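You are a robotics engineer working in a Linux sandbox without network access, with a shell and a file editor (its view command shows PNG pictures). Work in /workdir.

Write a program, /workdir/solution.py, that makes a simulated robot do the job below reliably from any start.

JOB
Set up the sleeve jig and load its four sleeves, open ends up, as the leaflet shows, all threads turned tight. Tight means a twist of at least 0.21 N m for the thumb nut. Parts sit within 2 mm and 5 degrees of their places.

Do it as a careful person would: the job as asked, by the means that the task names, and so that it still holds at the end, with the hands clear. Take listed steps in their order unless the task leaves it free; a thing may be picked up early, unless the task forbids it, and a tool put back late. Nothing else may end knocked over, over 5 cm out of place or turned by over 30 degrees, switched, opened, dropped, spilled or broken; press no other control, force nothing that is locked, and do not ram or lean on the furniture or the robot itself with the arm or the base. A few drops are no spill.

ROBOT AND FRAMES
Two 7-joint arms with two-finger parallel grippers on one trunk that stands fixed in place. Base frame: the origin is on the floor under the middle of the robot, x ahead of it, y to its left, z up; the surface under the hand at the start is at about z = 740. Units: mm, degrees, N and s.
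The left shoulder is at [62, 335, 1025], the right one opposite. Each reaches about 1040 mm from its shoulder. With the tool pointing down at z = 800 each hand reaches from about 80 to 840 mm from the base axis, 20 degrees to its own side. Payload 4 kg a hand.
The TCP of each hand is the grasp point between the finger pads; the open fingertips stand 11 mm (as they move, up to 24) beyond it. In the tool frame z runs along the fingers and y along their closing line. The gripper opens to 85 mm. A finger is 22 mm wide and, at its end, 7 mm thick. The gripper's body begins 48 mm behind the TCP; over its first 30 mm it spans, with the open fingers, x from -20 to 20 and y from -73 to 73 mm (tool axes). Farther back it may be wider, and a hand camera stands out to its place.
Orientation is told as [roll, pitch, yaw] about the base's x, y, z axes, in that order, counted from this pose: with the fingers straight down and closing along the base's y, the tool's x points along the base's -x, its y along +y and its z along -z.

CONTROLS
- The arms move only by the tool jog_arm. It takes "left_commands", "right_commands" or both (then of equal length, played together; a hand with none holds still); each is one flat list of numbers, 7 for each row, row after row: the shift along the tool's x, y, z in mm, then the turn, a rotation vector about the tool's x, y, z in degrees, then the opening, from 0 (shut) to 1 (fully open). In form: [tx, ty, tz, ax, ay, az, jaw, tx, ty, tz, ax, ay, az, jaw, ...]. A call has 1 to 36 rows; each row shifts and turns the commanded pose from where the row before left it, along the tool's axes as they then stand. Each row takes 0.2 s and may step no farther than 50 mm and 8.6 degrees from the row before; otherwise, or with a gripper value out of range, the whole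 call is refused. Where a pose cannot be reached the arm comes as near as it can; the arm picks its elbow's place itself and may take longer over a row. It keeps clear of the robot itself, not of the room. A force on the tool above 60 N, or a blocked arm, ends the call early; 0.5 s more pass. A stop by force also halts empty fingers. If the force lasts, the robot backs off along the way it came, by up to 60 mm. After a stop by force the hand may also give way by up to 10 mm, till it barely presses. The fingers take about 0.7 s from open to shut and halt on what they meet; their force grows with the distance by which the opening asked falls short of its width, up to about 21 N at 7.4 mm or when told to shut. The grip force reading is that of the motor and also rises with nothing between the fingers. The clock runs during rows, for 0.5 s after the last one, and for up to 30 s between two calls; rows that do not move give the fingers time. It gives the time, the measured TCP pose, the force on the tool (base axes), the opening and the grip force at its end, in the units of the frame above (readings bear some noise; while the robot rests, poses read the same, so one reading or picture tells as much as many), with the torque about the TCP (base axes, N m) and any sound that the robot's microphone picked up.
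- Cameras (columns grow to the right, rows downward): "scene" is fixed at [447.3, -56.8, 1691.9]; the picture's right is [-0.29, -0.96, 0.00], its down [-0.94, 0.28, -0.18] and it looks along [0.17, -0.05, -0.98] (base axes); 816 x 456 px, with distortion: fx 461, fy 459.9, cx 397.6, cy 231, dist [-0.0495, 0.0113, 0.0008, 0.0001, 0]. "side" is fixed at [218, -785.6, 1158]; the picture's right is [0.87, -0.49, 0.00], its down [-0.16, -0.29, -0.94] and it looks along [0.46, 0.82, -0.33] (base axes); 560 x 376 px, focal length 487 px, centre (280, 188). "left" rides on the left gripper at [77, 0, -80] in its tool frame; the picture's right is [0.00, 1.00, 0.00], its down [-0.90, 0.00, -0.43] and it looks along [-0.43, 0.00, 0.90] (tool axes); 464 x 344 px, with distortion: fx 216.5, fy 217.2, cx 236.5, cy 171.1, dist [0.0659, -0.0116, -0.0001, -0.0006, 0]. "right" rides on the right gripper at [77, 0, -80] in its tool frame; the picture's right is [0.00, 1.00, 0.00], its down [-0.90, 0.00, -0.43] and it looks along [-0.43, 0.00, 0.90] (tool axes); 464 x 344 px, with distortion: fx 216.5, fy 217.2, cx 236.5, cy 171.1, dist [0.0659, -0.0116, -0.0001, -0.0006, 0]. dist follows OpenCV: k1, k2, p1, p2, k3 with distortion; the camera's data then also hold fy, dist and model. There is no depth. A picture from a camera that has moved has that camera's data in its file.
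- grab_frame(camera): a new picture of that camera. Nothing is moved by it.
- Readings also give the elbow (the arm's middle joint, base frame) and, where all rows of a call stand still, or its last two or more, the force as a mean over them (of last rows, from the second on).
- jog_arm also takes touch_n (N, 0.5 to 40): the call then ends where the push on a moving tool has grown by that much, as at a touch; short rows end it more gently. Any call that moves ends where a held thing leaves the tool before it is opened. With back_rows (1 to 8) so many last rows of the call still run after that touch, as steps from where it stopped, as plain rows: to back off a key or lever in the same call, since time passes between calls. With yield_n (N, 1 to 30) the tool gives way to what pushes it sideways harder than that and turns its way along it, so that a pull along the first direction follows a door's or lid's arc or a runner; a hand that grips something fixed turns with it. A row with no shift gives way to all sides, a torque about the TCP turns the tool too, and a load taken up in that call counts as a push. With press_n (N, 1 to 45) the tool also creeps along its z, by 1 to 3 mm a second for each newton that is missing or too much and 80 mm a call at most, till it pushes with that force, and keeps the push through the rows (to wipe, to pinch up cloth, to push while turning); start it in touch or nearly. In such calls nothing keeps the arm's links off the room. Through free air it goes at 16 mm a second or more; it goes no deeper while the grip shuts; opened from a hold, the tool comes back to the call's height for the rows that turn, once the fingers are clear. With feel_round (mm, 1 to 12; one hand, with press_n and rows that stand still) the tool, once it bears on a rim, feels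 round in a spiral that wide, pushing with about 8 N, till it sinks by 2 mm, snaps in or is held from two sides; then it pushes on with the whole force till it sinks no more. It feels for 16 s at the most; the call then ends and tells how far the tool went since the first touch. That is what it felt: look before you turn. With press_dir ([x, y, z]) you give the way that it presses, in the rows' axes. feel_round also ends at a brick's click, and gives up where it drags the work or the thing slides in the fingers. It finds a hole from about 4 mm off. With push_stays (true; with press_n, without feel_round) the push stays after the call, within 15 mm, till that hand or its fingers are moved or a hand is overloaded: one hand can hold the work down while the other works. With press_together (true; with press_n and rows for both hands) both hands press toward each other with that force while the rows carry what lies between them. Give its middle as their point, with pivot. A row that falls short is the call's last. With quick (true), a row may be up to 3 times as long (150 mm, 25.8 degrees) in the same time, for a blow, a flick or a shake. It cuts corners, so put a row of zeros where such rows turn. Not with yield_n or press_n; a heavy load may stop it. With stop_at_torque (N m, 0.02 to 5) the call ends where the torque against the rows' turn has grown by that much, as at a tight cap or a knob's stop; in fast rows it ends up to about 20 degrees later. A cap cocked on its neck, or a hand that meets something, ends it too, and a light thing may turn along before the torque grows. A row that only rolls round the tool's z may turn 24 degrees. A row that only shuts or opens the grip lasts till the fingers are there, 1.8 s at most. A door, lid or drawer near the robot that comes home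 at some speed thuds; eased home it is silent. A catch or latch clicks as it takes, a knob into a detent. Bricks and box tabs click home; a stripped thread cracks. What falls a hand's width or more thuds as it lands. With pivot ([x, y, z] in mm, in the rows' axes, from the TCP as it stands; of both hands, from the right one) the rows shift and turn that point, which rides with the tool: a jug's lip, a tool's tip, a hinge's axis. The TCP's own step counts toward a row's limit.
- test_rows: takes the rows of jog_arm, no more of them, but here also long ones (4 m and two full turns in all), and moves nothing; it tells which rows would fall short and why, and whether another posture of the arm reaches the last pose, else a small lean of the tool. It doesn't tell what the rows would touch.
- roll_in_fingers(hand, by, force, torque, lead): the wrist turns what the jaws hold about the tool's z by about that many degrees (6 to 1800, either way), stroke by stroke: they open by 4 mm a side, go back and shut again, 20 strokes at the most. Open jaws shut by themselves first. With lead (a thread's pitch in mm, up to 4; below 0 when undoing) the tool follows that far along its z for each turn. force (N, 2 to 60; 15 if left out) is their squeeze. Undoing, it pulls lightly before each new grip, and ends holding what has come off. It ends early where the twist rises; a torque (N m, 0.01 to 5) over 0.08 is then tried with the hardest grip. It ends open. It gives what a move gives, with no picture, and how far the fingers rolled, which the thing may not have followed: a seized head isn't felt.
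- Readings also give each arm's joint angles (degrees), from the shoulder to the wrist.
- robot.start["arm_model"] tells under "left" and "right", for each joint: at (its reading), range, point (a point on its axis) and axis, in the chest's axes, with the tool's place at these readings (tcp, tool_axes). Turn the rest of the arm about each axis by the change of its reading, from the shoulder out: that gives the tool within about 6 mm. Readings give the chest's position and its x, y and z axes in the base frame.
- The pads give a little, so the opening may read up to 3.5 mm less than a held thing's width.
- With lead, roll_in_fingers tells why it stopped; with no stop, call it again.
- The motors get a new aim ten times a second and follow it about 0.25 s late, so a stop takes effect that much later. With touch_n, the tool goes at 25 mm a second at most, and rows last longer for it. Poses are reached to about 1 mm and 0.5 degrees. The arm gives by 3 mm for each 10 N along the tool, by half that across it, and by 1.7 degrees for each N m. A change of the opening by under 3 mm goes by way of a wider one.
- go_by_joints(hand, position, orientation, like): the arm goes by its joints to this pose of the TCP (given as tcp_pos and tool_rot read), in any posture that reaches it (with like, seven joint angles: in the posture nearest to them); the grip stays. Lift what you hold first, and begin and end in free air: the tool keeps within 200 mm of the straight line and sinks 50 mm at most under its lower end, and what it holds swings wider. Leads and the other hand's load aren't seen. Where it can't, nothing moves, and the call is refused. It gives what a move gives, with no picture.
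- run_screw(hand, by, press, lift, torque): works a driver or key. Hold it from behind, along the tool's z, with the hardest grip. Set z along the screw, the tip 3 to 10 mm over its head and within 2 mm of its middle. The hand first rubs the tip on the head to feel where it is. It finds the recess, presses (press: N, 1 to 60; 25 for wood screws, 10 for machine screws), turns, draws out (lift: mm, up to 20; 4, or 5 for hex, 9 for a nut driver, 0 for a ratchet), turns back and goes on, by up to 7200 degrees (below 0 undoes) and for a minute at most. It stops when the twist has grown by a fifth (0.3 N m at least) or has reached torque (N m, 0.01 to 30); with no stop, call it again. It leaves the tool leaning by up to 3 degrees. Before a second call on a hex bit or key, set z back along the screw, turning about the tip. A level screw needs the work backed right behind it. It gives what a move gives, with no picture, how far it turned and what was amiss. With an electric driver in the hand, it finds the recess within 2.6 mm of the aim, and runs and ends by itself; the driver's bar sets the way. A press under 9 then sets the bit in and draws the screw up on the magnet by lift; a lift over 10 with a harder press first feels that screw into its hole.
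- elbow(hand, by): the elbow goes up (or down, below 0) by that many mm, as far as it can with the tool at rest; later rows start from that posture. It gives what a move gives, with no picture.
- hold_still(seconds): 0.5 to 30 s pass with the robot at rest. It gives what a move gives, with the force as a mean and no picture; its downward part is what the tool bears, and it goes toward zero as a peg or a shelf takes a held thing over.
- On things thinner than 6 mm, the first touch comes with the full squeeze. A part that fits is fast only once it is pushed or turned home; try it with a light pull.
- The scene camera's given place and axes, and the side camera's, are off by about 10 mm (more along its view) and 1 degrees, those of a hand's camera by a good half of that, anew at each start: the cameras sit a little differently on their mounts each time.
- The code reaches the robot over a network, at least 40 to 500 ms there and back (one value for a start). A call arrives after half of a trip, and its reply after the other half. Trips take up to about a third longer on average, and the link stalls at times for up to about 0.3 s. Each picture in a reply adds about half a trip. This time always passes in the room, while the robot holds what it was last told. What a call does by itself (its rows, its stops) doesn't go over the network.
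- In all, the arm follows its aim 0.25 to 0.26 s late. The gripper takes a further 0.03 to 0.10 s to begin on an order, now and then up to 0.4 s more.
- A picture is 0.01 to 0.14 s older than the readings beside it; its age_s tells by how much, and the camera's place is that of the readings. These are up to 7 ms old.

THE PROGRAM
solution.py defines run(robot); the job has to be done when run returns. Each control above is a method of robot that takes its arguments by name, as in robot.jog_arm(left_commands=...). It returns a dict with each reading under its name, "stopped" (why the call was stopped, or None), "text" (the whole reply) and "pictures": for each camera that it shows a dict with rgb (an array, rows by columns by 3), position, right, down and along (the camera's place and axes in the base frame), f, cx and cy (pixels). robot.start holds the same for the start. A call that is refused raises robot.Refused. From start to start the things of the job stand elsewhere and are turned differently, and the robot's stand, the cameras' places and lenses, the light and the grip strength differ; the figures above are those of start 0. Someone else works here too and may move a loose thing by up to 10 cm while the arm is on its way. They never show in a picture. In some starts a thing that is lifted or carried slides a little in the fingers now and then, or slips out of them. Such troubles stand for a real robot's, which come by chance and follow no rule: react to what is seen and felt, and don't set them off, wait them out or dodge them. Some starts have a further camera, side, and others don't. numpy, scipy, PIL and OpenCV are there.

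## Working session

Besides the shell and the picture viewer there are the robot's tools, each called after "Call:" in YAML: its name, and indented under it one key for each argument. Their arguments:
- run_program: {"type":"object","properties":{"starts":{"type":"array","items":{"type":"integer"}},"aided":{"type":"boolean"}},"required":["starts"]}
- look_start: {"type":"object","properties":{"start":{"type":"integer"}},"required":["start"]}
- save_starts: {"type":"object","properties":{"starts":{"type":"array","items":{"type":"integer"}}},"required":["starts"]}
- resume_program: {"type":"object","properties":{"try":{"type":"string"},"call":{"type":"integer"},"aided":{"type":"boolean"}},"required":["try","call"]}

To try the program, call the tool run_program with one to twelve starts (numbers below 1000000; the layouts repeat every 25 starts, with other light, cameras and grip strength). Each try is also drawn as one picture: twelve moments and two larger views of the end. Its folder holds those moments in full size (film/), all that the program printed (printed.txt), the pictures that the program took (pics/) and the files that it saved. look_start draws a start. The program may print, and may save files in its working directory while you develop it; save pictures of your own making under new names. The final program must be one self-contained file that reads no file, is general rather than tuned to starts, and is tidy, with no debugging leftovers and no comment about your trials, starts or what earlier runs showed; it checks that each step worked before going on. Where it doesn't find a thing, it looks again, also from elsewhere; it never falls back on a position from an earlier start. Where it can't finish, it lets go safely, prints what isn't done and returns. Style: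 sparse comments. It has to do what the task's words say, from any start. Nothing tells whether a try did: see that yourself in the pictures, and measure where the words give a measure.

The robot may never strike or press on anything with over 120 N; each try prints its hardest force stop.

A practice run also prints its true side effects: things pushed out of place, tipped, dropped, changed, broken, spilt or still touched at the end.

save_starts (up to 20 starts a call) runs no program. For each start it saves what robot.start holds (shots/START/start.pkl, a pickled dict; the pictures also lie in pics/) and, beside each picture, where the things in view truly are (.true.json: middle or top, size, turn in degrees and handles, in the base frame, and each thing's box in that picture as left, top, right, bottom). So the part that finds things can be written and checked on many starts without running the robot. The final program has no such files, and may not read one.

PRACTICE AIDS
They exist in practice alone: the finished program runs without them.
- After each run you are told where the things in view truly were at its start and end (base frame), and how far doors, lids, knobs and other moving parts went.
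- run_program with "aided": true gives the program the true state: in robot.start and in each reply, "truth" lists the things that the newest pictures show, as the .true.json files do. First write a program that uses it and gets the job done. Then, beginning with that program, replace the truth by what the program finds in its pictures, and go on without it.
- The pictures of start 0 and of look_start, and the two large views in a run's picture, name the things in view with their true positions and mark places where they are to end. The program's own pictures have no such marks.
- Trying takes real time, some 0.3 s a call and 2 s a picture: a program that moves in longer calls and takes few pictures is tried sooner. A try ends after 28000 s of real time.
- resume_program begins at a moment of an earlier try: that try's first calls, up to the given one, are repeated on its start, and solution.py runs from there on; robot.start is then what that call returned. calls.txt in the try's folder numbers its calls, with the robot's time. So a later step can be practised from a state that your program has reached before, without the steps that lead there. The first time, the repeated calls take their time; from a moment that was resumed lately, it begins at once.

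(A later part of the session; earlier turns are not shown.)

Call:
run_program:
  starts: [36,38,40,45,48,27]
  aided: true

```text
start 36: the program ran to its end; ended at 776 s after 261 calls; force stops 0; side effects: none; picture: runs/015_start36/film.png
truly, at the start (base frame, mm): blue nest middle [488.0, 111.0, 753.0], turned -124.0 degrees; aluminium sleeve middle [593.0, -265.0, 778.0], turned 90.0 degrees; red nest middle [596.0, 159.0, 753.0], turned 6.0 degrees; copper sleeve middle [593.0, -225.0, 778.0], turned 90.0 degrees; blue nest middle [692.0, 258.0, 753.0], turned -134.0 degrees; aluminium sleeve middle [637.0, -225.0, 778.0], turned 90.0 degrees; red nest middle [688.0, -7.0, 753.0], turned -23.0 degrees; copper sleeve middle [637.0, -265.0, 778.0], turned 90.0 degrees; guide bridge middle [762.0, -106.0, 758.0], turned -93.0 degrees; thumb nut middle [358.0, 172.0, 748.0], turned -77.0 degrees; thumb nut middle [643.0, 213.0, 748.0], turned -179.0 degrees
truly, at the end (base frame, mm): blue nest middle [605.0, -50.0, 786.0], turned -124.0 degrees; aluminium sleeve middle [605.0, -50.0, 813.0], turned 105.0 degrees; red nest middle [605.0, 10.0, 786.0], turned -7.0 degrees; copper sleeve middle [604.0, 10.0, 813.0], turned 105.0 degrees; blue nest middle [605.0, 54.0, 786.0], turned -150.0 degrees; aluminium sleeve middle [605.0, 55.0, 813.0], turned 120.0 degrees; red nest middle [605.0, -94.0, 786.0], turned -23.0 degrees; copper sleeve middle [605.0, -94.0, 814.0], turned 105.0 degrees; guide bridge middle [604.0, -20.0, 814.0], turned -90.0 degrees; thumb nut middle [605.0, -148.0, 827.0], turned 96.0 degrees; thumb nut middle [605.0, 108.0, 827.0], turned 6.0 degrees; centring bush middle [545.0, -560.0, 749.0], turned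 90.0 degrees; gripper body middle [598.0, -415.0, 769.0], turned -90.0 degrees; gripper body middle [598.0, -495.0, 769.0], turned -90.0 degrees; centring bush middle [600.0, -560.0, 749.0], turned 90.0 degrees
1.] 0.55 1.0 truth-est [ 0.4 -0.5 -0.4] tilt 0 yaw 90.0
[191 663] kept 0.33 slid 0.47 [7.7 0.3 0.6] [-0.1 18.1  0. ] 19.33
[191 663] held aluminium sleeve [ 0.  -0.2  0. ] [-0.1 -0.2  0. ] truth-est [ 0.9 -0.2  0.6] tilt 1 yaw 120.0 jig [0.1 0.3 0. ] -0.0 0.82
[197 672] gap 0.49 [-0.1 -1.3  0.7]
[200 675] seated? aluminium sleeve 74 mm left of the middle [-0.   1.1  3.1] 0.52 0.95 open 1.83 truth-est [ 0.5 -0.1 -2.9] tilt 0 yaw 120.0
[200 675] ----- copper sleeve 30 mm left of the middle
[200 675] cost 64.68
[200 675] grip plan right [ 592.6 -225.1  817.5] 135.0 [ 0. -0.  0.] (7.4, 25) slant 0.0
[202 680] examined copper sleeve [ 592.8 -225.2  778.4] [ 0. -0.  1.] 0.53 0.74 truth-est [ 0.2  0.2 -0.4] tilt 0 yaw 90.0
[210 694] kept 0.45 slid 0.44 [12.9  0.3 -4.4] [ 0.  29.7 -0. ] 29.97
[210 694] held copper sleeve [-0.5 -0.  -0.3] [-0.1 -0.2  0. ] truth-est [0.1 0.  0.2] tilt 0 yaw 105.0 jig [ 0.2  0.4 -0. ] -0.04 0.89
[216 704] gap 1.04 [ 0.2 -0.4  0.5]
[219 707] seated? copper sleeve 30 mm left of the middle [0.2 0.1 1. ] 0.54 0.82 open 1.99 truth-est [-0.7 -0.  -0.7] tilt 0 yaw 105.0
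[219 707] ----- aluminium sleeve 30 mm right of the middle
[219 707] cost 76.61
[219 707] grip plan right [ 592.5 -265.1  817.5] 120.0 [ 0. -0.  0.] (7.4, 25) slant 0.0
[221 711] examined aluminium sleeve [ 592.9 -265.2  778.4] [ 0. -0.  1.] 0.59 0.97 truth-est [ 0.1  0.2 -0.4] tilt 0 yaw 90.0
[230 725] kept 0.31 slid 0.35 [ 3.9  0.3 -0.5] [-0.2  9.8  0. ] 10.67
[230 725] held aluminium sleeve [-0.6  0.  -0.4] [-0.1 -0.1  0. ] truth-est [-0.4 -0.  -0.4] tilt 0 yaw 105.0 jig [0.3 0.5 0. ] -0.06 0.92
[236 735] gap 0.91 [-0.5  0.5  0.5]
[239 738] seated? aluminium sleeve 30 mm right of the middle [ 0.4 -0.1 -0.3] 0.5 1.0 open 1.72 truth-est [0.2 0.1 0.5] tilt 0 yaw 105.0
[239 738] ----- copper sleeve 74 mm right of the middle
[239 738] cost 76.09
[239 738] grip plan right [ 636.5 -265.1  817.5] 120.0 [ 0. -0.  0.] (7.4, 25) slant 0.0
[241 742] examined copper sleeve [ 636.8 -265.1  778.4] [ 0. -0.  1.] 0.67 0.58 truth-est [ 0.2  0.1 -0.4] tilt 0 yaw 90.0
[251 758] kept 0.34 slid 0.36 [-0.8 -0.1 -0.1] [ 0.  -0.2  0. ] 0.33
[251 758] held copper sleeve [-0.5 -0.1 -0.3] [-0.  -0.8 -0. ] truth-est [ 0.5 -0.4  0.3] tilt 0 yaw 105.0 jig [0.3 0.2 0. ] -0.06 0.91
[257 768] gap 1.05 [-0.3 -0.6  0.5]
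[260 770] seated? copper sleeve 74 mm right of the middle [ 0.4  0.2 -0.9] 0.44 0.9 open 1.53 truth-est [ 0.2 -0.2  2.1] tilt 0 yaw 105.0
The jig is set up and loaded.
real time 1100 cpu 89

start 38: the program ran to its end; ended at 828 s after 276 calls; force stops 0; side effects: none; picture: runs/015_start38/film.png
truly, at the start (base frame, mm): blue nest middle [686.0, -191.0, 753.0], turned 12.0 degrees; aluminium sleeve middle [593.0, -465.0, 778.0], turned 90.0 degrees; red nest middle [694.0, -22.0, 753.0], turned 166.0 degrees; copper sleeve middle [593.0, -425.0, 778.0], turned 90.0 degrees; blue nest middle [540.0, -5.0, 753.0], turned -97.0 degrees; aluminium sleeve middle [637.0, -425.0, 778.0], turned 90.0 degrees; red nest middle [577.0, 61.0, 753.0], turned -55.0 degrees; copper sleeve middle [637.0, -465.0, 778.0], turned 90.0 degrees; guide bridge middle [740.0, -220.0, 759.0], turned -90.0 degrees; thumb nut middle [718.0, 81.0, 748.0], turned 87.0 degrees; thumb nut middle [441.0, -90.0, 748.0], turned -127.0 degrees; gripper body middle [598.0, -615.0, 769.0], turned -90.0 degrees
truly, at the end (base frame, mm): blue nest middle [605.0, -250.0, 786.0], turned 11.0 degrees; aluminium sleeve middle [605.0, -250.0, 813.0], turned 120.0 degrees; red nest middle [606.0, -294.0, 786.0], turned 135.0 degrees; copper sleeve middle [605.0, -190.0, 813.0], turned 119.0 degrees; blue nest middle [605.0, -146.0, 786.0], turned -96.0 degrees; aluminium sleeve middle [605.0, -146.0, 813.0], turned 120.0 degrees; red nest middle [605.0, -190.0, 786.0], turned -84.0 degrees; copper sleeve middle [606.0, -294.0, 813.0], turned 105.0 degrees; guide bridge middle [605.0, -220.0, 814.0], turned -90.0 degrees; thumb nut middle [605.0, -92.0, 827.0],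 turned 39.0 degrees; thumb nut middle [605.0, -348.0, 827.0], turned 95.0 degrees; gripper body middle [598.0, -615.0, 769.0], turned -90.0 degrees
.] 0.69 0.99 truth-est [-0.3 -0.6 -0.7] tilt 0 yaw 90.0
[216 722] kept 0.47 slid 0.62 [-0.7 -0.3  2. ] [-0.  -1.3 -0. ] 3.27
[216 722] held aluminium sleeve [-0.3 -0.2 -0.2] [-0.1  0.2  0. ] truth-est [ 0.1 -0.2 -0.8] tilt 0 yaw 120.0 jig [ 0.4  0.3 -0. ] 0.01 0.98
[219 729] gap 0.7 [-0.1  0.   0.7]
[222 732] seated? aluminium sleeve 74 mm left of the middle [ 0.3 -0.1 -0.8] 0.56 0.96 open 1.52 truth-est [-0.2  0.1  0.7] tilt 0 yaw 120.0
[222 732] ----- copper sleeve 30 mm left of the middle
[222 732] cost 64.51
[222 732] grip plan right [ 593.2 -425.   817.8] 75.0 [ 0. -0.  0.] (7.4, 25) slant 0.0
[224 737] examined copper sleeve [ 593.4 -425.   778.7] [-0.  0.  1.] 0.47 0.7 truth-est [-0.4 -0.  -0.7] tilt 0 yaw 90.0
[233 753] kept 0.52 slid 0.55 [-0.6 -0.3  1. ] [-0.3 -0.4 -0. ] 0.92
[233 753] held copper sleeve [-0.  -0.2 -0. ] [ 0.1 -0.8  0. ] truth-est [-0.3 -0.  -0.9] tilt 0 yaw 120.0 jig [ 0.2  0.4 -0. ] 0.01 0.95
[236 760] gap 0.58 [0.6 0.2 0.7]
[239 763] seated? copper sleeve 30 mm left of the middle [-0.4  0.4  2.2] 0.44 0.97 open 1.01 truth-est [ 0.5 -0.4 -2.3] tilt 0 yaw 119.0
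[239 763] ----- aluminium sleeve 30 mm right of the middle
[239 763] cost 76.44
[239 763] grip plan right [ 593.2 -465.   817.8] 75.0 [ 0. -0.  0.] (7.4, 25) slant 0.0
[241 767] examined aluminium sleeve [ 593.4 -465.   778.7] [-0.  0.  1.] 0.48 0.86 truth-est [-0.4  0.  -0.7] tilt 0 yaw 90.0
[250 782] kept 0.65 slid 0.67 [-0.7 -0.3  1. ] [-0.1 -0.1 -0. ] 0.34
[250 782] held aluminium sleeve [-0.  -0.2 -0. ] [-0.1 -0.9 -0. ] truth-est [-0.4  0.1  0.2] tilt 0 yaw 120.0 jig [ 0.4  0.2 -0. ] 0.01 0.9
[252 788] gap 0.3 [ 0.9 -1.3  0.3]
[255 791] seated? aluminium sleeve 30 mm right of the middle [ 0.1 -0.2 -1. ] 0.6 0.96 open 1.58 truth-est [0.  0.1 0.9] tilt 0 yaw 120.0
[255 791] ----- copper sleeve 74 mm right of the middle
[255 791] cost 76.17
[255 791] grip plan right [ 637.2 -465.   817.8] 90.0 [ 0. -0.  0.] (7.4, 25) slant 0.0
[257 795] examined copper sleeve [ 637.4 -465.1  778.7] [ 0. -0.  1.] 0.7 0.67 truth-est [-0.4  0.1 -0.7] tilt 0 yaw 90.0
[266 810] kept 0.61 slid 0.64 [ 2.4 -0.2  1.7] [-0.1  6.7  0. ] 8.33
[266 810] held copper sleeve [-0.2 -0.3 -0.1] [-0.1 -0.7 -0. ] truth-est [-0.5  0.2  0. ] tilt 0 yaw 105.0 jig [0.5 0.1 0. ] 0.04 0.96
[271 819] gap 0.37 [-0.5 -0.1  1.9]
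[274 822] seated? copper sleeve 74 mm right of the middle [ 0.7  0.  -1. ] 0.62 0.85 open 1.61 truth-est [ 0.3 -0.   0.9] tilt 0 yaw 105.0
The jig is set up and loaded.
real time 1193 cpu 91

start 40: the program ran to its end; ended at 828 s after 287 calls; force stops 0; side effects: none; picture: runs/015_start40/film.png
truly, at the start (base frame, mm): blue nest middle [514.0, -119.0, 753.0], turned -69.0 degrees; aluminium sleeve middle [593.0, -315.0, 778.0], turned 90.0 degrees; red nest middle [706.0, 122.0, 753.0], turned -51.0 degrees; copper sleeve middle [593.0, -275.0, 778.0], turned 90.0 degrees; blue nest middle [685.0, -128.0, 753.0], turned -122.0 degrees; aluminium sleeve middle [637.0, -275.0, 778.0], turned 90.0 degrees; red nest middle [465.0, 107.0, 753.0], turned 79.0 degrees; copper sleeve middle [637.0, -315.0, 778.0], turned 90.0 degrees; guide bridge middle [739.0, -53.0, 759.0], turned -90.0 degrees; thumb nut middle [468.0, -6.0, 748.0], turned 127.0 degrees; thumb nut middle [659.0, 128.0, 748.0], turned -91.0 degrees
truly, at the end (base frame, mm): blue nest middle [605.0, 4.0, 786.0], turned -59.0 degrees; aluminium sleeve middle [606.0, -100.0, 813.0], turned 105.0 degrees; red nest middle [605.0, -40.0, 786.0], turned -81.0 degrees; copper sleeve middle [605.0, -40.0, 813.0], turned 105.0 degrees; blue nest middle [605.0, -100.0, 786.0], turned -121.0 degrees; aluminium sleeve middle [605.0, 4.0, 813.0], turned 121.0 degrees; red nest middle [605.0, -144.0, 786.0], turned 50.0 degrees; copper sleeve middle [606.0, -144.0, 813.0], turned 105.0 degrees; guide bridge middle [605.0, -71.0, 814.0], turned -90.0 degrees; thumb nut middle [605.0, -198.0, 827.0], turned -24.0 degrees; thumb nut middle [605.0, 58.0, 827.0], turned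 -140.0 degrees; gripper body middle [598.0, -465.0, 769.0], turned -90.0 degrees; centring bush middle [545.0, -610.0, 749.0], turned 90.0 degrees; gripper body middle [598.0, -545.0, 769.0], turned -90.0 degrees; centring bush middle [600.0, -610.0, 749.0], turned 90.0 degrees
.1 -0.2 -0.5] tilt 0 yaw 90.0
[215 715] kept 0.41 slid 0.41 [0.  0.2 0. ] [0. 0. 0.] 0.0
[215 715] held aluminium sleeve [0.  0.2 0. ] [ 0.1  0.2 -0. ] truth-est [0.8 0.1 0.2] tilt 1 yaw 121.0 jig [-0.  0.  0.] 0.04 0.88
[221 725] gap 0.55 [-0.6  0.8  0.1]
[224 728] seated? aluminium sleeve 74 mm left of the middle [-0.1  0.1  3. ] 0.69 0.9 open 1.57 truth-est [ 0.4 -0.3 -2.8] tilt 0 yaw 121.0
[224 728] ----- copper sleeve 30 mm left of the middle
[224 728] cost 64.7
[224 728] grip plan right [ 593.2 -275.   817.6] 135.0 [-0. -0.  0.] (7.4, 25) slant 0.0
[226 733] examined copper sleeve [ 593.1 -275.3  778.4] [ 0. -0.  1.] 0.69 0.68 truth-est [-0.1  0.3 -0.4] tilt 0 yaw 90.0
[237 749] kept 0.37 slid 0.43 [-11.6   0.   -5.8] [ -0.  -26.1  -0. ] 35.11
[237 749] held copper sleeve [-0.4  0.1 -0.3] [ 0.1 -0.3  0. ] truth-est [ 0.3  0.6 -0.5] tilt 0 yaw 104.0 jig [ 0.2 -0.   0. ] 0.01 0.95
[243 759] gap 0.8 [0.4 0.6 0.5]
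[246 762] seated? copper sleeve 30 mm left of the middle [-0.1 -0.5  0.8] 0.52 0.98 open 2.09 truth-est [ 0.4  0.3 -0.6] tilt 0 yaw 105.0
[246 762] ----- aluminium sleeve 30 mm right of the middle
[246 762] cost 76.62
[246 762] grip plan right [ 593.2 -315.   817.6] 120.0 [-0. -0.  0.] (7.4, 25) slant 0.0
[248 765] examined aluminium sleeve [ 593.1 -315.   778.5] [0. 0. 1.] 0.61 1.0 truth-est [-0.1  0.  -0.5] tilt 0 yaw 90.0
[257 780] kept 0.24 slid 0.35 [5.9 0.3 1.2] [ 0.1 14.7 -0. ] 18.33
[257 780] held aluminium sleeve [-0.4  0.2 -0.2] [-0.1 -0.8  0. ] truth-est [0.5 0.4 0.2] tilt 1 yaw 105.0 jig [0.2 0.1 0. ] -0.0 0.91
[262 786] gap 36.32 [ 0.1  0.  -0.9]
[263 790] gap 0.62 [-2.2 -3.   6.6]
[266 793] seated? aluminium sleeve 30 mm right of the middle [ 0.4  0.  -0.9] 0.54 0.96 open 1.56 truth-est [ 0.9 -0.3  1.1] tilt 0 yaw 105.0
[266 793] ----- copper sleeve 74 mm right of the middle
[266 793] cost 76.2
[266 793] grip plan right [ 637.2 -315.   817.6] 120.0 [-0. -0.  0.] (7.4, 25) slant 0.0
[268 797] examined copper sleeve [ 637.1 -315.2  778.5] [-0. -0.  1.] 0.72 0.74 truth-est [-0.1  0.2 -0.5] tilt 0 yaw 90.0
[277 811] kept 0.4 slid 0.47 [-11.8   0.1  -5.8] [  0.1 -27.    0. ] 35.91
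[277 811] held copper sleeve [-0.4  0.1 -0.3] [-0.  -0.1  0. ] truth-est [0.7 0.3 0.2] tilt 0 yaw 105.0 jig [ 0.2 -0.2  0. ] 0.01 0.99
[283 820] gap 0.9 [ 0.7 -0.8  1. ]
[286 823] seated? copper sleeve 74 mm right of the middle [ 0.  -0.  -1.1] 0.58 0.73 open 1.68 truth-est [ 1.2 -0.2  1.3] tilt 0 yaw 105.0
The jig is set up and loaded.
real time 1194 cpu 95

start 45: the program ran to its end; ended at 850 s after 267 calls; force stops 0; side effects: none; picture: runs/015_start45/film.png
truly, at the start (base frame, mm): blue nest middle [718.0, 145.0, 753.0], turned -33.0 degrees; aluminium sleeve middle [593.0, -415.0, 778.0], turned 90.0 degrees; red nest middle [476.0, -22.0, 753.0], turned 143.0 degrees; copper sleeve middle [593.0, -375.0, 778.0], turned 90.0 degrees; blue nest middle [484.0, 65.0, 753.0], turned -22.0 degrees; aluminium sleeve middle [637.0, -375.0, 778.0], turned 90.0 degrees; red nest middle [453.0, -89.0, 753.0], turned -125.0 degrees; copper sleeve middle [637.0, -415.0, 778.0], turned 90.0 degrees; guide bridge middle [761.0, -185.0, 759.0], turned -89.0 degrees; thumb nut middle [500.0, -140.0, 748.0], turned 80.0 degrees; thumb nut middle [662.0, 149.0, 748.0], turned 145.0 degrees
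truly, at the end (base frame, mm): blue nest middle [605.0, -96.0, 786.0], turned -48.0 degrees; aluminium sleeve middle [605.0, -200.0, 813.0], turned 105.0 degrees; red nest middle [605.0, -140.0, 786.0], turned -111.0 degrees; copper sleeve middle [605.0, -140.0, 813.0], turned 120.0 degrees; blue nest middle [605.0, -200.0, 786.0], turned -53.0 degrees; aluminium sleeve middle [604.0, -96.0, 813.0], turned 120.0 degrees; red nest middle [605.0, -244.0, 786.0], turned -141.0 degrees; copper sleeve middle [606.0, -244.0, 813.0], turned 105.0 degrees; guide bridge middle [606.0, -170.0, 814.0], turned -90.0 degrees; thumb nut middle [605.0, -298.0, 827.0], turned -56.0 degrees; thumb nut middle [605.0, -42.0, 827.0], turned 78.0 degrees; gripper body middle [598.0, -565.0, 769.0], turned -90.0 degrees; gripper body middle [598.0, -645.0, 769.0], turned -90.0 degrees; centring bush middle [545.0, -710.0, 749.0], turned 90.0 degrees
[-0.1 -0.7 -0. ] truth-est [-0.2  0.7  0. ] tilt 0 yaw 120.0 jig [0.2 0.5 0. ] -0.01 0.94
[199 733] gap 0.48 [-0.1  0.6  1.5]
[202 736] seated? aluminium sleeve 74 mm left of the middle [-0.5  0.1  3.8] 0.37 0.98 open 1.12 truth-est [-0.3  0.3 -3.5] tilt 0 yaw 120.0
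[202 736] ----- copper sleeve 30 mm left of the middle
[202 736] cost 64.49
[202 736] grip plan right [ 593.  -375.3  817.4] 75.0 [-0.  0.  0.] (7.4, 25) slant 0.0
[204 741] examined copper sleeve [ 593.1 -375.5  778.3] [-0. -0.  1.] 0.47 0.68 truth-est [-0.1  0.5 -0.3] tilt 0 yaw 90.0
[215 758] kept 0.59 slid 0.62 [-0.8 -0.3 -0.1] [-0.1 -1.2 -0. ] 1.55
[215 758] held copper sleeve [-0.2 -0.3 -0.1] [ 0.1 -0.   0. ] truth-est [-0.7  1.1 -0. ] tilt 0 yaw 120.0 jig [ 0.   0.5 -0. ] -0.03 0.86
[218 765] gap 0.74 [ 1.7 -0.6  0.6]
[221 768] seated? copper sleeve 30 mm left of the middle [-0.1  0.4  3. ] 0.38 0.82 open 0.43 truth-est [ 0.3 -0.  -2.7] tilt 0 yaw 120.0
[221 768] ----- aluminium sleeve 30 mm right of the middle
[221 768] cost 76.44
[221 768] grip plan right [ 593.1 -415.3  817.4] 75.0 [-0.  0.  0.] (7.4, 25) slant 0.0
[223 772] examined aluminium sleeve [ 593.1 -415.5  778.3] [-0. -0.  1.] 0.42 0.93 truth-est [-0.1  0.5 -0.3] tilt 0 yaw 90.0
[234 789] kept 0.57 slid 0.59 [-0.7 -0.3 -0.1] [ 0.1 -0.5  0. ] 0.66
[234 789] held aluminium sleeve [-0.4 -0.3 -0.2] [-0.1 -0.6 -0. ] truth-est [-0.2  0.8  0. ] tilt 0 yaw 105.0 jig [0.3 0.5 0. ] 0.02 0.8
[239 797] gap 0.85 [1.  1.3 0.9]
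[242 800] seated? aluminium sleeve 30 mm right of the middle [0.4 0.3 3.9] 0.35 0.95 open 1.04 truth-est [-0.2  0.2 -3.6] tilt 0 yaw 105.0
[242 800] ----- copper sleeve 74 mm right of the middle
[242 800] cost 76.07
[242 800] grip plan right [ 637.1 -415.3  817.4] 75.0 [-0.  0.  0.] (7.4, 25) slant 0.0
[244 804] examined copper sleeve [ 636.9 -415.4  778.3] [-0. -0.  1.] 0.47 0.64 truth-est [ 0.1  0.4 -0.3] tilt 0 yaw 90.0
[253 818] kept 0.48 slid 0.54 [ 1.9 -0.3  0.9] [ 0.3  5.1 -0. ] 6.48
[253 818] held copper sleeve [-0.2  0.  -0.1] [-0.3 -0.3 -0. ] truth-est [-0.5  0.4 -0.1] tilt 0 yaw 105.0 jig [0.6 0.2 0. ] 0.03 0.97
[256 824] gap 16.34 [-1.1 -0.1  0.2]
[257 827] gap 0.34 [-1.4 -0.6  8.6]
[260 830] seated? copper sleeve 74 mm right of the middle [0.5 0.3 3. ] 0.23 0.8 open 0.84 truth-est [ 0.6  0.1 -2.7] tilt 0 yaw 105.0
[266 845] seated? copper sleeve 74 mm right of the middle [ 0.6 -0.1  0.5] 0.47 0.97 open 1.89 truth-est [ 0.5  0.5 -0.2] tilt 0 yaw 105.0
The jig is set up and loaded.
real time 1229 cpu 105

start 48: the program ran to its end; ended at 793 s after 235 calls; force stops 0; side effects: none; picture: runs/015_start48/film.png
truly, at the start (base frame, mm): blue nest middle [739.0, -127.0, 753.0], turned 148.0 degrees; aluminium sleeve middle [543.0, -315.0, 778.0], turned 90.0 degrees; red nest middle [332.0, 133.0, 753.0], turned 3.0 degrees; copper sleeve middle [543.0, -275.0, 778.0], turned 90.0 degrees; blue nest middle [484.0, 288.0, 753.0], turned -146.0 degrees; aluminium sleeve middle [587.0, -275.0, 778.0], turned 90.0 degrees; red nest middle [736.0, 135.0, 753.0], turned -33.0 degrees; copper sleeve middle [587.0, -315.0, 778.0], turned 90.0 degrees; guide bridge middle [690.0, -70.0, 759.0], turned -90.0 degrees; thumb nut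 middle [622.0, 126.0, 748.0], turned 70.0 degrees; thumb nut middle [388.0, -37.0, 748.0], turned 151.0 degrees; gripper body middle [548.0, -465.0, 769.0], turned -90.0 degrees
truly, at the end (base frame, mm): blue nest middle [555.0, -100.0, 786.0], turned 163.0 degrees; aluminium sleeve middle [555.0, -100.0, 813.0], turned 120.0 degrees; red nest middle [555.0, -144.0, 786.0], turned -57.0 degrees; copper sleeve middle [555.0, -39.0, 813.0], turned 120.0 degrees; blue nest middle [555.0, 4.0, 786.0], turned -176.0 degrees; aluminium sleeve middle [555.0, 4.0, 813.0], turned 120.0 degrees; red nest middle [555.0, -40.0, 786.0], turned -34.0 degrees; copper sleeve middle [554.0, -144.0, 813.0], turned 105.0 degrees; guide bridge middle [555.0, -70.0, 814.0], turned -90.0 degrees; thumb nut middle [555.0, 58.0, 827.0], turned 7.0 degrees; thumb nut middle [555.0, -198.0, 827.0], turned -1.0 degrees; gripper body middle [548.0, -465.0, 769.0], turned -90.0 degrees; centring bush middle [495.0, -610.0, 749.0], turned 90.0 degrees; gripper body middle [548.0, -545.0, 769.0], turned -90.0 degrees; centring bush middle [550.0, -610.0, 749.0], turned 90.0 degrees
  1.] 0.48 1.0 truth-est [ 0.2 -0.4 -0.5] tilt 0 yaw 90.0
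[177 681] kept 0.35 slid 0.48 [ 8.5 -0.2 17.5] [ 0.1 19.2 -0. ] 30.27
[177 681] held aluminium sleeve [-0.4 -0.  -0.2] [0.1 0.1 0. ] truth-est [-0.3  0.3 -0.4] tilt 0 yaw 120.0 jig [0.2 0.5 0. ] 0.05 0.79
[182 691] gap 0.71 [-0.3  0.8 -0.1]
[185 694] seated? aluminium sleeve 74 mm left of the middle [0.3 0.3 3.4] 0.58 0.92 open 1.56 truth-est [-0.  -0.2 -3.2] tilt 0 yaw 120.0
[185 694] ----- copper sleeve 30 mm left of the middle
[185 694] cost 64.51
[185 694] grip plan right [ 542.7 -275.   817.6] -15.0 [ 0.  0. -0.] (7.4, 25) slant 0.0
[187 699] examined copper sleeve [ 542.6 -274.8  778.5] [-0.  0.  1.] 0.55 0.66 truth-est [ 0.4 -0.2 -0.5] tilt 0 yaw 90.0
[195 715] kept 0.31 slid 0.43 [10.6 -0.1 -1.4] [-0.1 26.2  0. ] 28.13
[195 715] held copper sleeve [-0.4 -0.  -0.3] [ 0.  -0.3  0. ] truth-est [ 0.2 -0.1 -0.4] tilt 0 yaw 120.0 jig [ 0.1  0.4 -0. ] 0.08 0.77
[199 724] gap 1.15 [0.2 0.  0.7]
[202 727] seated? copper sleeve 30 mm left of the middle [-0.2  0.6  0.3] 0.54 1.0 open 1.84 truth-est [ 0.5  0.5 -0.1] tilt 0 yaw 120.0
[202 727] ----- aluminium sleeve 30 mm right of the middle
[202 727] cost 76.45
[202 727] grip plan right [ 542.8 -315.   817.6] -15.0 [ 0.  0. -0.] (7.4, 25) slant 0.0
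[204 732] examined aluminium sleeve [ 542.8 -314.8  778.5] [-0.  0.  1.] 0.59 0.92 truth-est [ 0.2 -0.2 -0.5] tilt 0 yaw 90.0
[212 747] kept 0.33 slid 0.43 [ 6.8 -0.3  0.8] [-0.  16.8  0. ] 18.99
[212 747] held aluminium sleeve [-0.2 -0.  -0.1] [ 0.2 -0.3  0. ] truth-est [ 0.5  0.6 -0.4] tilt 0 yaw 120.0 jig [ 0.2 -0.1 -0. ] 0.1 0.79
[216 756] gap 0.82 [ 0.  -0.8  0.7]
[219 759] seated? aluminium sleeve 30 mm right of the middle [0.1 0.4 2.9] 0.5 0.9 open 1.49 truth-est [ 0.1 -0.3 -2.7] tilt 0 yaw 120.0
[219 759] ----- copper sleeve 74 mm right of the middle
[219 759] cost 76.1
[219 759] grip plan right [ 586.8 -314.9  817.6] -15.0 [ 0.  0. -0.] (7.4, 25) slant 0.0
[221 764] examined copper sleeve [ 586.8 -314.9  778.5] [-0. -0.  1.] 0.52 0.75 truth-est [ 0.2 -0.1 -0.5] tilt 0 yaw 90.0
[229 778] kept 0.35 slid 0.42 [12.6 -0.2 -3.3] [-0.2 30.3  0.1] 32.25
[229 778] held copper sleeve [-0.3 -0.1 -0.2] [ 0.2 -0.8  0. ] truth-est [-0.4 -0.3 -0.2] tilt 0 yaw 105.0 jig [ 0.  -0.1  0. ] 0.09 0.73
[231 785] gap 0.9 [0.8 0.1 0.4]
[234 789] seated? copper sleeve 74 mm right of the middle [-0.1 -0.1 -0.9] 0.44 0.94 open 1.38 truth-est [-0.8  0.2  1.2] tilt 0 yaw 105.0
The jig is set up and loaded.
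real time 1149 cpu 89

start 27: the program ran to its end; ended at 777 s after 240 calls; force stops 0; side effects: none; picture: runs/015_start27/film.png
truly, at the start (base frame, mm): blue nest middle [662.0, -26.0, 753.0], turned 170.0 degrees; aluminium sleeve middle [543.0, -465.0, 778.0], turned 90.0 degrees; red nest middle [443.0, -168.0, 753.0], turned 79.0 degrees; copper sleeve middle [543.0, -425.0, 778.0], turned 90.0 degrees; blue nest middle [499.0, 170.0, 753.0], turned 180.0 degrees; aluminium sleeve middle [587.0, -425.0, 778.0], turned 90.0 degrees; red nest middle [493.0, -32.0, 753.0], turned -12.0 degrees; copper sleeve middle [587.0, -465.0, 778.0], turned 90.0 degrees; guide bridge middle [675.0, -221.0, 759.0], turned -99.0 degrees; thumb nut middle [485.0, 14.0, 748.0], turned -15.0 degrees; thumb nut middle [434.0, -29.0, 748.0], turned 174.0 degrees; leaflet middle [846.0, -215.0, 873.0], turned -86.0 degrees
truly, at the end (base frame, mm): blue nest middle [555.0, -250.0, 786.0], turned 154.0 degrees; aluminium sleeve middle [554.0, -250.0, 813.0], turned 120.0 degrees; red nest middle [555.0, -294.0, 786.0], turned 64.0 degrees; copper sleeve middle [556.0, -190.0, 813.0], turned 120.0 degrees; blue nest middle [555.0, -146.0, 786.0], turned 164.0 degrees; aluminium sleeve middle [555.0, -146.0, 813.0], turned 120.0 degrees; red nest middle [555.0, -190.0, 786.0], turned 32.0 degrees; copper sleeve middle [555.0, -293.0, 813.0], turned 105.0 degrees; guide bridge middle [555.0, -219.0, 814.0], turned -90.0 degrees; thumb nut middle [555.0, -92.0, 827.0], turned -98.0 degrees; thumb nut middle [555.0, -348.0, 827.0], turned 37.0 degrees; gripper body middle [548.0, -615.0, 769.0], turned -90.0 degrees; gripper body middle [548.0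, -695.0, 769.0], turned -90.0 degrees; centring bush middle [495.0, -760.0, 749.0], turned 90.0 degrees
-0. -0.  1.] 0.53 1.0 truth-est [ 0.   0.1 -0.6] tilt 0 yaw 90.0
[186 678] kept 0.64 slid 0.65 [-0.7  0.  -0. ] [-0.  -0.5 -0. ] 0.79
[186 678] held aluminium sleeve [-0.3  0.  -0.2] [-0.1 -0.7 -0. ] truth-est [-0.1  0.1 -0.2] tilt 0 yaw 120.0 jig [-0.1  0.6  0. ] -0.06 0.91
[188 683] gap 0.95 [ 1.1 -1.4  0.5]
[191 686] seated? aluminium sleeve 74 mm left of the middle [ 0.1 -0.2 -0.3] 0.46 1.0 open 1.11 truth-est [0.1 0.1 0.4] tilt 0 yaw 120.0
[191 686] ----- copper sleeve 30 mm left of the middle
[191 686] cost 64.48
[191 686] grip plan right [ 543.  -424.7  817.7] 75.0 [ 0. -0.  0.] (7.4, 25) slant 0.0
[193 692] examined copper sleeve [ 543.2 -425.   778.6] [ 0. -0.  1.] 0.47 0.78 truth-est [-0.2  0.  -0.6] tilt 0 yaw 90.0
[202 707] kept 0.6 slid 0.64 [1.8 0.3 0.8] [-0.   4.9  0. ] 6.27
[202 707] held copper sleeve [-0.2  0.2 -0.1] [-0.2 -0.4 -0. ] truth-est [-0.2  0.5  0.2] tilt 0 yaw 120.0 jig [ 0.   0.3 -0. ] -0.08 0.89
[204 713] gap 0.8 [0.1 0.2 1. ]
[207 716] seated? copper sleeve 30 mm left of the middle [ 0.3  0.1 -0.3] 0.42 0.85 open 1.28 truth-est [ 0.9 -0.2  0.4] tilt 0 yaw 120.0
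[207 716] ----- aluminium sleeve 30 mm right of the middle
[207 716] cost 76.43
[207 716] grip plan right [ 542.9 -464.7  817.7] 75.0 [ 0. -0.  0.] (7.4, 25) slant 0.0
[209 720] examined aluminium sleeve [ 542.9 -464.9  778.6] [-0. -0.  1.] 0.62 0.95 truth-est [ 0.1 -0.1 -0.6] tilt 0 yaw 90.0
[217 734] kept 0.59 slid 0.62 [2.6 0.  0.8] [ 0.1  6.1 -0. ] 8.01
[217 734] held aluminium sleeve [-0.1  0.2 -0.1] [-0.1 -0.2 -0. ] truth-est [0.2 0.2 0.2] tilt 0 yaw 120.0 jig [0.1 0.6 0. ] -0.08 0.82
[220 741] gap 0.74 [ 0.2  0.  -0.7]
[223 744] seated? aluminium sleeve 30 mm right of the middle [-0.7  0.5  3.6] 0.4 0.98 open 0.65 truth-est [-0.1 -0.6 -3.5] tilt 0 yaw 120.0
[223 744] ----- copper sleeve 74 mm right of the middle
[223 744] cost 76.07
[223 744] grip plan right [ 586.9 -464.8  817.7] 75.0 [ 0. -0.  0.] (7.4, 25) slant 0.0
[225 748] examined copper sleeve [ 587.1 -465.   778.6] [ 0. -0.  1.] 0.52 0.6 truth-est [-0.1  0.  -0.6] tilt 0 yaw 90.0
[233 761] kept 0.56 slid 0.61 [2.  0.2 0.9] [-0.3  5.2  0. ] 6.88
[233 761] held copper sleeve [-0.2 -0.1 -0.1] [ 0.1 -0.3  0. ] truth-est [-0.1 -0.5 -0.5] tilt 0 yaw 105.0 jig [0.2 0.3 0. ] -0.05 0.92
[236 768] gap 0.77 [-0.4 -0.3  0.5]
[239 771] seated? copper sleeve 74 mm right of the middle [-0.4  0.5  3.5] 0.33 0.65 open 0.57 truth-est [ 0.7  0.4 -3.4] tilt 0 yaw 105.0
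The jig is set up and loaded.
real time 1137 cpu 111
```

```bash
cd /workdir; for r in runs/015_*; do echo "== $r"; grep -v '^\[' $r/printed.txt | cut -c1-200; grep -E "set aside|dislodge|gone|inspected" $r/printed.txt | cut -c1-200; done; cat /tmp/t44.py
```

```text
== runs/015_start27
thumb nut 128 mm left of the middle: the fingers missed the thumb nut
The jig is set up and loaded.
real time 1137 cpu 111
== runs/015_start36
The jig is set up and loaded.
real time 1100 cpu 89
== runs/015_start38
the right hand refused: it found no way there; nothing moved
red nest 30 mm left of the middle: the red nest has slid too far in the fingers
The jig is set up and loaded.
real time 1193 cpu 91
[57 162] set aside 0 [496.7  31.9 740.3] -15.04 [-2.  -9.4  0. ]
== runs/015_start40
blue nest 74 mm left of the middle: the blue nest slipped out of the fingers
The jig is set up and loaded.
real time 1194 cpu 95
[40 121] inspected blue nest [ 509.7 -131.8  747.1] [ 509.9 -134.2  753. ] [ 0. -0.  1.] 0.7 truth-est [ 0.1  0.2 -0. ] tilt 0 yaw -72.0
== runs/015_start45
The jig is set up and loaded.
real time 1229 cpu 105
== runs/015_start48
The jig is set up and loaded.
real time 1149 cpu 89
exec(open('/workdir/dev/rec.py').read())
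def measure(v,kind,pose):
    top=kind.height/2
    mid=pose(np.vstack([ring(s*kind.bore,top,8)[:,:3] for s in (0.2,0.5)]))
    e=pose.local(v.camera.pos); b=bearing(e)
    wall=pose([4*heading(b+a)+z*Z for a in (-30,0,30) for z in (top-5,top-9,top-13)])
    i,w=[np.median(v.at(v.raw,v.project(p)),0)+8 for p in (mid,wall)]
    return np.log(w[0]/i[0]),np.log(i[0]/i[1])-np.log(w[0]/w[1]),np.log(i[0]/i[1]),unit(e-top*Z)[2],norm(e-top*Z),v.sees(mid).all()
print('lying')
for run,name,L in (('012_start58','aluminium sleeve',((298,1),(301,0),(333,0),(335,1),(366,1),(368,0))),('012_start41','copper sleeve',((461,1),(464,0),(489,0),(492,1),(512,1),(515,0),(538,0),(541,1),(564,1),(567,0),(600,0),(603,1)))):
  for n,op in L:
    v,rep=view(run,n); q=tr(rep,name,(550,-80,744)); 
    if not q: continue
    ax=heading(q['yaw']-90); ax*=np.sign(ax@(v.camera.pos-q['centre']))
    p=Pose(q['centre'],frame_along(ax)); p2,s=refine([v],K[name].outline,p,[1.5,1.5,0,0,0,2])
    print(n,op,np.round(measure(v,K[name],p),2),np.round(measure(v,K[name],p2),2),round(s,2))
print('standing')
import collections
R=collections.defaultdict(list)
for run in ('012_start58','012_start41','010_start5','008_start0','008_start1'):
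  fr,log=frames(run,g)
  for f in fr:
    if f[3] is None or f[0]<30: continue
    t=log[f[0]][2].get('truth')
    if not t: continue
    t=t['things'] if isinstance(t,dict) else t
    v=None
    for q in t:
      if 'sleeve' in q['name'] and q['tilt'] in(0,1,179,180) and q['centre'][2]<816:
        c=np.array(q['centre']); d=np.array(f[2]['position'])-c-32*Z
        if norm(d)<200 and unit(d)[2]>.55:
          v=v or view(run,f[0])[0]; k=K[q['name']]
          p,s=refine([v],k.outline,Pose(c+.4*Z),[.5,.5,.5,.3,.3,0],floor=c[2]+8)
          m=measure(v,k,p)
          if m[5] and m[3]<0.96: R[q['name'],q['tilt']>90].append(round(m[0],2))
          elif m[5]: R[q['name'],q['tilt']>90,'steep'].append(round(m[0],2))
for k in R: print(k,len(R[k]),np.percentile(R[k],[0,5,25,50,75,100]))
```

View /workdir/runs/015_start36/film.png

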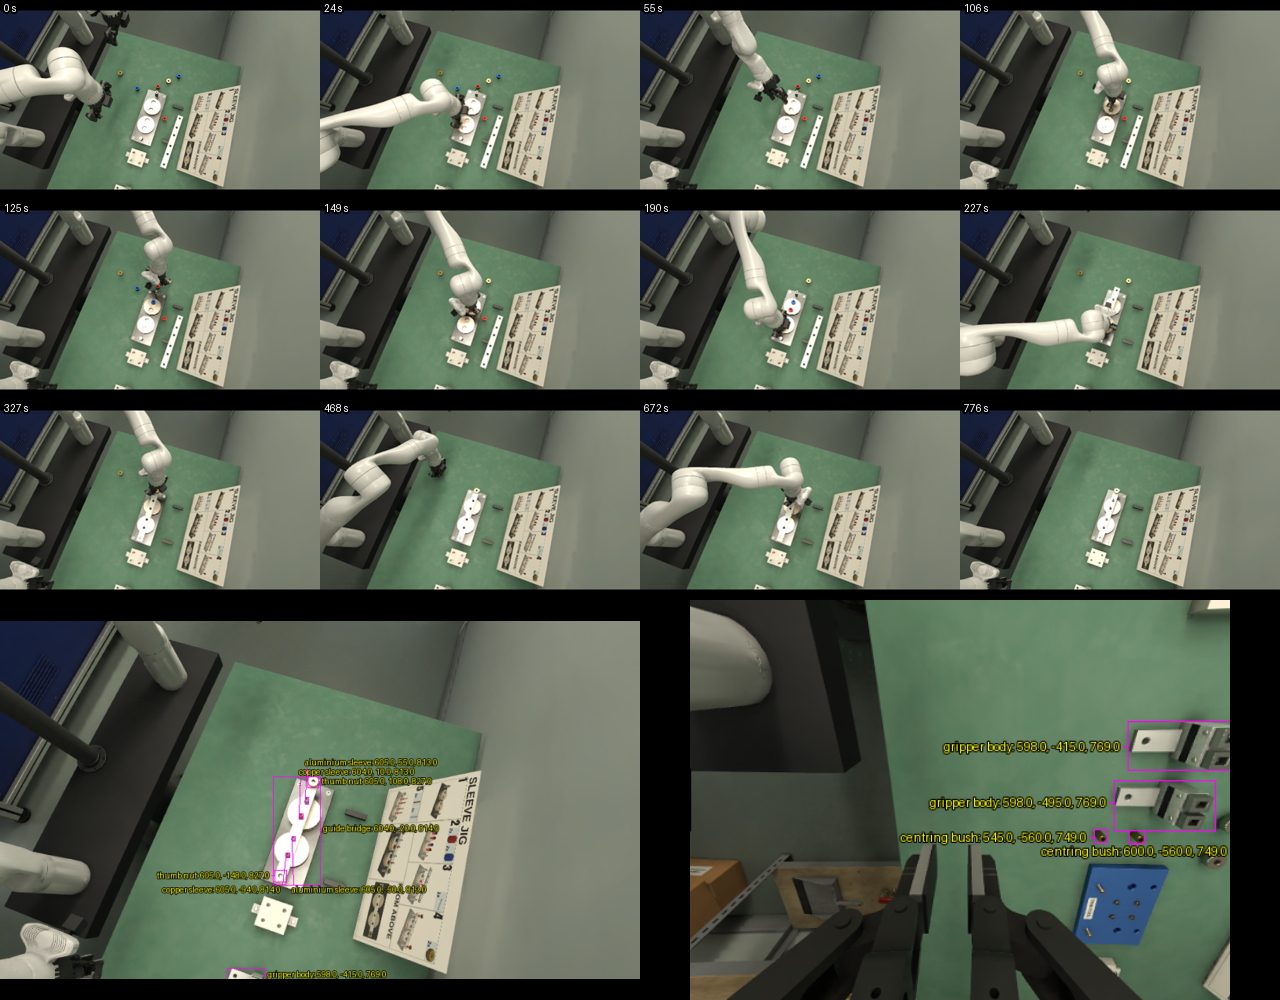

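```bash
cd /workdir && grep -n -B8 -A8 "refused" runs/015_start38/printed.txt | cut -c1-220; grep -n -B7 -A5 "slid too far" runs/015_start38/printed.txt | cut -c1-220; echo; grep -n -B5 -A8 "missed" runs/015_start27/printed.txt | cut -c1-220
```

```text
1:the right hand refused: it found no way there; nothing moved
2-[14 34] calibrated right [ 4.   4.8 -1.3  0.  -0.2  0.1] [ 604.9 -220.   785.3] 0.04 0.68
3-[27 83] calibrated left [ 2.9  5.1  0.5  0.3 -0.3  0.6] [ 605.1 -219.8  784.8] -0.01 0.79
4-[27 83] leaflet score 0.5936587
5-[27 83] holder [  10.1 -225.   -19.1] 0.84 leaflet [180.   61.9 -42. ]
6-[27 83] hole aluminium sleeve 0.32 0.0
7-[27 83] hole copper sleeve 0.44 0.67
8-[27 83] hole copper sleeve 0.51 0.72
9-[27 83] hole aluminium sleeve 0.47 0.0
24-[42 137] seated? blue nest 74 mm left of the middle [ 0.  -0.   0.2] 0.66 0.97 open 2.81 truth-est [-0.2 -0.2  0. ] tilt 0 yaw -96.0
25-[42 137] ----- red nest 30 mm left of the middle
26-[42 137] cost -71.95
27-[42 137] grip plan left [574.6  60.9 779.3] 0.0 [  0. -10.   0.] (22.0, 40) slant 10.0
28-[44 142] examined red nest [577.2  61.5 753.3] [-0. -0.  1.] 0.62 0.72 truth-est [-0.2 -0.5 -0.3] tilt 0 yaw -55.0
29-[53 158] kept 0.64 slid 0.66 [-0.5 -0.   1.1] [-0.1 -2.7  0. ] 2.2
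30-[53 158] held red nest [-0.1 -0.  -0.1] [ 0.2 -0.5 -0. ] truth-est [-0.2  0.6 -0.2] tilt 0 yaw -85.0 jig [ 0.5 -0.   0. ] -0.03 0.68
31:red nest 30 mm left of the middle: the red nest has slid too far in the fingers
32-[57 162] kept 0.66 slid 0.68 [-0.2 -0.1  1. ] [-0.1 -1.7  0. ] 1.41
33-[57 162] set aside 0 [496.7  31.9 740.3] -15.04 [-2.  -9.4  0. ]
34-[63 175] ----- red nest 30 mm left of the middle
35-[63 175] cost -64.52
36-[63 175] grip plan left [494.3  32.6 779.3] -15.0 [-2.6 -9.7  0. ] (22.0, 40) slant 10.0

56-[107 251] seated? guide bridge [-0.2  0.2  0.2] 0.65 1.0 open 1.0 truth-est [ 0.4  0.7 -0.3] tilt 0 yaw -90.0
57-[107 251] ----- thumb nut 128 mm left of the middle
58-[107 251] cost -49.22
59-[107 251] grip plan right [484.7  14.4 765.4] -60.0 [-0.  0.  0.] (28.0, 46) slant 0.0
60-[109 258] examined thumb nut [484.8  14.1 748.1] [ 0. -0.  1.] 0.63 1.0 truth-est [ 0.2 -0.1 -0.1] tilt 0 yaw -15.0
61:thumb nut 128 mm left of the middle: the fingers missed the thumb nut
62-[114 266] ----- thumb nut 128 mm left of the middle
63-[116 268] noticed thumb nut [561.2  37.  748.1] 0.5
64-[116 268] cost -56.51
65-[116 268] grip plan right [561.2  37.  765.4] -90.0 [-0. -0.  0.] (28.0, 46) slant 0.0
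66-[118 273] examined thumb nut [561.5  36.8 748.1] [-0.  0.  1.] 0.51 1.0 truth-est [ 0.5  0.2 -0.1] tilt 0 yaw -7.0
67-[126 285] kept 0.49 slid 0.53 [ 0.2 -0.1  0. ] [-0.1  2.7  0. ] 1.79
68-[126 285] held thumb nut [-0.2 -0.1 -0.1] [ 0.1  0.9 -0. ] truth-est [ 0.3  0.8 -0.1] tilt 0 yaw -7.0 jig [-0.1  0.3 -0. ] -0.06 0.51
69-[131 292] gap 6.51 [ 0.3 -0.2 -0.3]
```

```bash
cd /workdir && cat /tmp/t58.py; sed -n 1,45p runs/015_start38/calls.log | cut -c1-200; grep -n "go_by" runs/015_*/calls.txt | cut -c1-250
```

```text
import sys,pickle,glob,numpy as np
np.set_printoptions(precision=0,suppress=True,linewidth=200)
run=sys.argv[1]; a,b=int(sys.argv[2]),int(sys.argv[3]); h=sys.argv[4]
log=pickle.load(open(f'/workdir/runs/{run}/log.pkl','rb'))
for n in range(a,min(b,len(log))):
    name,k,r=log[n]
    if h+'_tcp_pos' in r and (h+'_commands' in k or k.get('hand')==h): print(n,name[:4],np.array(r[h+'_tcp_pos']),np.array(r[h+'_tool_rot']),np.array(r[h+'_joint angles']),np.array(r[h+'_elbow']),[x[:80] for x in r if 'reach' in x])
1 3.9 l jog_  [328.9 430.5 999.3] [0.2 0.1 89.9] F [0.1 -0.6 0.8] Tz 0.03 o 85.3 j7 111.1 
2 7.7 r jog_  [560.5 -59.1 1019.0] [-0.2 0.1 -89.8] F [0.0 -0.3 -0.2] Tz -0.02 o 85.1 j7 43.0 
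3 r grab_frame 
4 11.8 r jog_  [581.6 -42.9 1000.6] [0.3 -0.2 -90.3] F [0.7 0.3 -0.4] Tz -0.01 o 85.1 j7 43.1 
5 r grab_frame 
6 16.4 r jog_  [581.6 -219.7 907.7] [-3.5 9.4 172.1] F [0.5 -0.2 0.0] Tz 0.01 o 85.1 j7 -35.1 
7 r grab_frame 
8 21.6 r jog_  [531.7 -230.4 889.6] [33.3 11.1 -94.4] F [-0.2 -0.5 -0.2] Tz -0.02 o 85.1 j7 5.8 
9 r grab_frame 
10 26.8 r jog_  [580.9 -219.8 909.0] [3.8 -9.5 -8.2] F [-0.3 -0.5 -0.3] Tz -0.01 o 85.1 j7 0.4 
11 r grab_frame 
12 30.6 r jog_  [329.5 -430.2 999.8] [3.6 -9.4 -8.0] F [-0.4 0.6 -0.1] Tz 0.01 o 85.1 j7 19.6 
13 33.9 r jog_  [531.8 -229.7 886.2] [13.6 -32.7 -11.6] F [-0.3 0.7 0.1] Tz 0.0 o 85.1 j7 20.4 
14 r grab_frame 
15 47.8 r jog_  [331.1 -429.5 1001.7] [13.6 -32.7 -11.6] F [0.6 0.5 0.9] Tz -0.01 o 85.1 j7 35.7 
16 59.7 r go_b {'position': [330.0, -430.0, 1000.0], 'orientation': [0, 0, -90.0], 'like': [-25.0, 1.0, -5.0, 115.0, 0.0, 64.0, 110.0]} [330.1 -430.1 999.9] [-0.1 0.0 -90.0] F [0.4 1.0 -0.4] Tz 0.01 o
17 62.8 r jog_  [614.5 -444.5 906.9] [-0.1 0.0 -90.0] F [-0.4 1.5 -0.5] Tz -0.02 o 85.1 j7 91.9 
18 r grab_frame 
19 66.2 r jog_  [329.6 -430.7 999.0] [0.2 -0.1 -90.0] F [-0.2 -0.5 -0.3] Tz 0.0 o 85.1 j7 110.2 
20 70.1 l jog_  [585.7 -0.4 1001.7] [-0.1 -0.2 89.9] F [-0.7 0.2 -0.8] Tz -0.02 o 85.3 j7 54.9 
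21 l grab_frame 
22 74.1 l jog_  [577.8 -190.1 902.9] [7.2 18.7 155.9] F [0.6 -0.2 0.2] Tz 0.02 o 85.3 j7 -17.5 
23 l grab_frame 
24 78.7 l jog_  [555.6 -168.8 887.7] [-33.4 11.2 61.1] F [-0.5 -0.7 0.4] Tz 0.0 o 85.3 j7 49.9 
25 l grab_frame 
26 83.1 l jog_  [574.9 -189.3 901.3] [-8.5 -18.2 -19.5] F [-0.3 1.2 0.9] Tz -0.03 o 85.3 j7 135.1 
27 l grab_frame 
28 115.8 l jog_  [528.3 0.9 841.5] [-0.1 -10.0 -15.0] F [0.1 0.5 0.5] Tz 0.02 o 40.2 j7 128.1 
29 l grab_frame 
30 117.4 l jog_  [534.1 -2.2 810.4] [0.0 -10.0 -15.0] F [-0.1 -0.3 -0.2] Tz -0.02 o 40.2 j7 126.7 
31 120.0 l jog_ {'touch_n': 5} [538.1 -5.1 779.2] [-0.1 -10.0 -15.0] F [-0.3 -0.6 -0.2] Tz 0.03 o 40.2 j7 125.2 
32 121.3 l jog_  [538.1 -5.1 779.4] [-0.1 -10.0 -15.0] F [0.1 0.2 0.1] Tz 0.0 o 21.5 j7 125.2 
33 123.5 l jog_  [538.2 -6.0 819.5] [-0.1 -10.0 -15.0] F [0.8 0.3 0.1] Tz 0.03 o 21.5 j7 127.6 
34 128.2 l jog_  [602.6 -146.5 857.5] [0.0 -10.3 -15.0] F [-0.5 -0.5 0.1] Tz 0.0 o 21.5 j7 137.5 
35 l grab_frame 
36 129.7 l jog_  [601.9 -146.2 838.2] [0.0 -10.3 -15.0] F [-0.4 0.0 0.2] Tz 0.01 o 21.5 j7 136.5 
37 l grab_frame 
38 131.6 l jog_  [603.5 -145.5 827.3] [0.0 -9.2 -15.0] F [-1.0 0.1 -0.2] Tz 0.02 o 21.5 j7 137.6 
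39 134.0 l jog_ {'touch_n': 5} [603.6 -145.2 812.4] [0.0 -9.2 -15.0] F [-0.9 0.6 0.9] Tz 0.02 o 21.5 j7 137.1 {'stopped': 'stopped in row 9 (left hand): the force on the tool changed by as much as was
40 135.1 l jog_  [603.5 -145.3 812.3] [0.0 -9.2 -15.0] F [-0.5 0.8 0.0] Tz -0.03 o 30.9 j7 137.1 
41 137.1 l jog_  [599.8 -144.3 866.7] [0.0 -9.3 -15.0] F [0.1 -0.2 -0.1] Tz -0.03 o 30.9 j7 138.6 
42 l grab_frame 
43 142.2 l jog_  [562.5 62.1 843.2] [-0.1 -10.0 0.1] F [-0.9 0.2 0.4] Tz 0.02 o 40.0 j7 121.5 
44 l grab_frame 
45 143.8 l jog_  [568.6 61.6 809.8] [-0.1 -10.0 0.1] F [0.2 -0.6 -0.2] Tz -0.02 o 39.8 j7 120.1 
runs/015_start38/calls.txt:16:16 59.7 s go_by_joints
```

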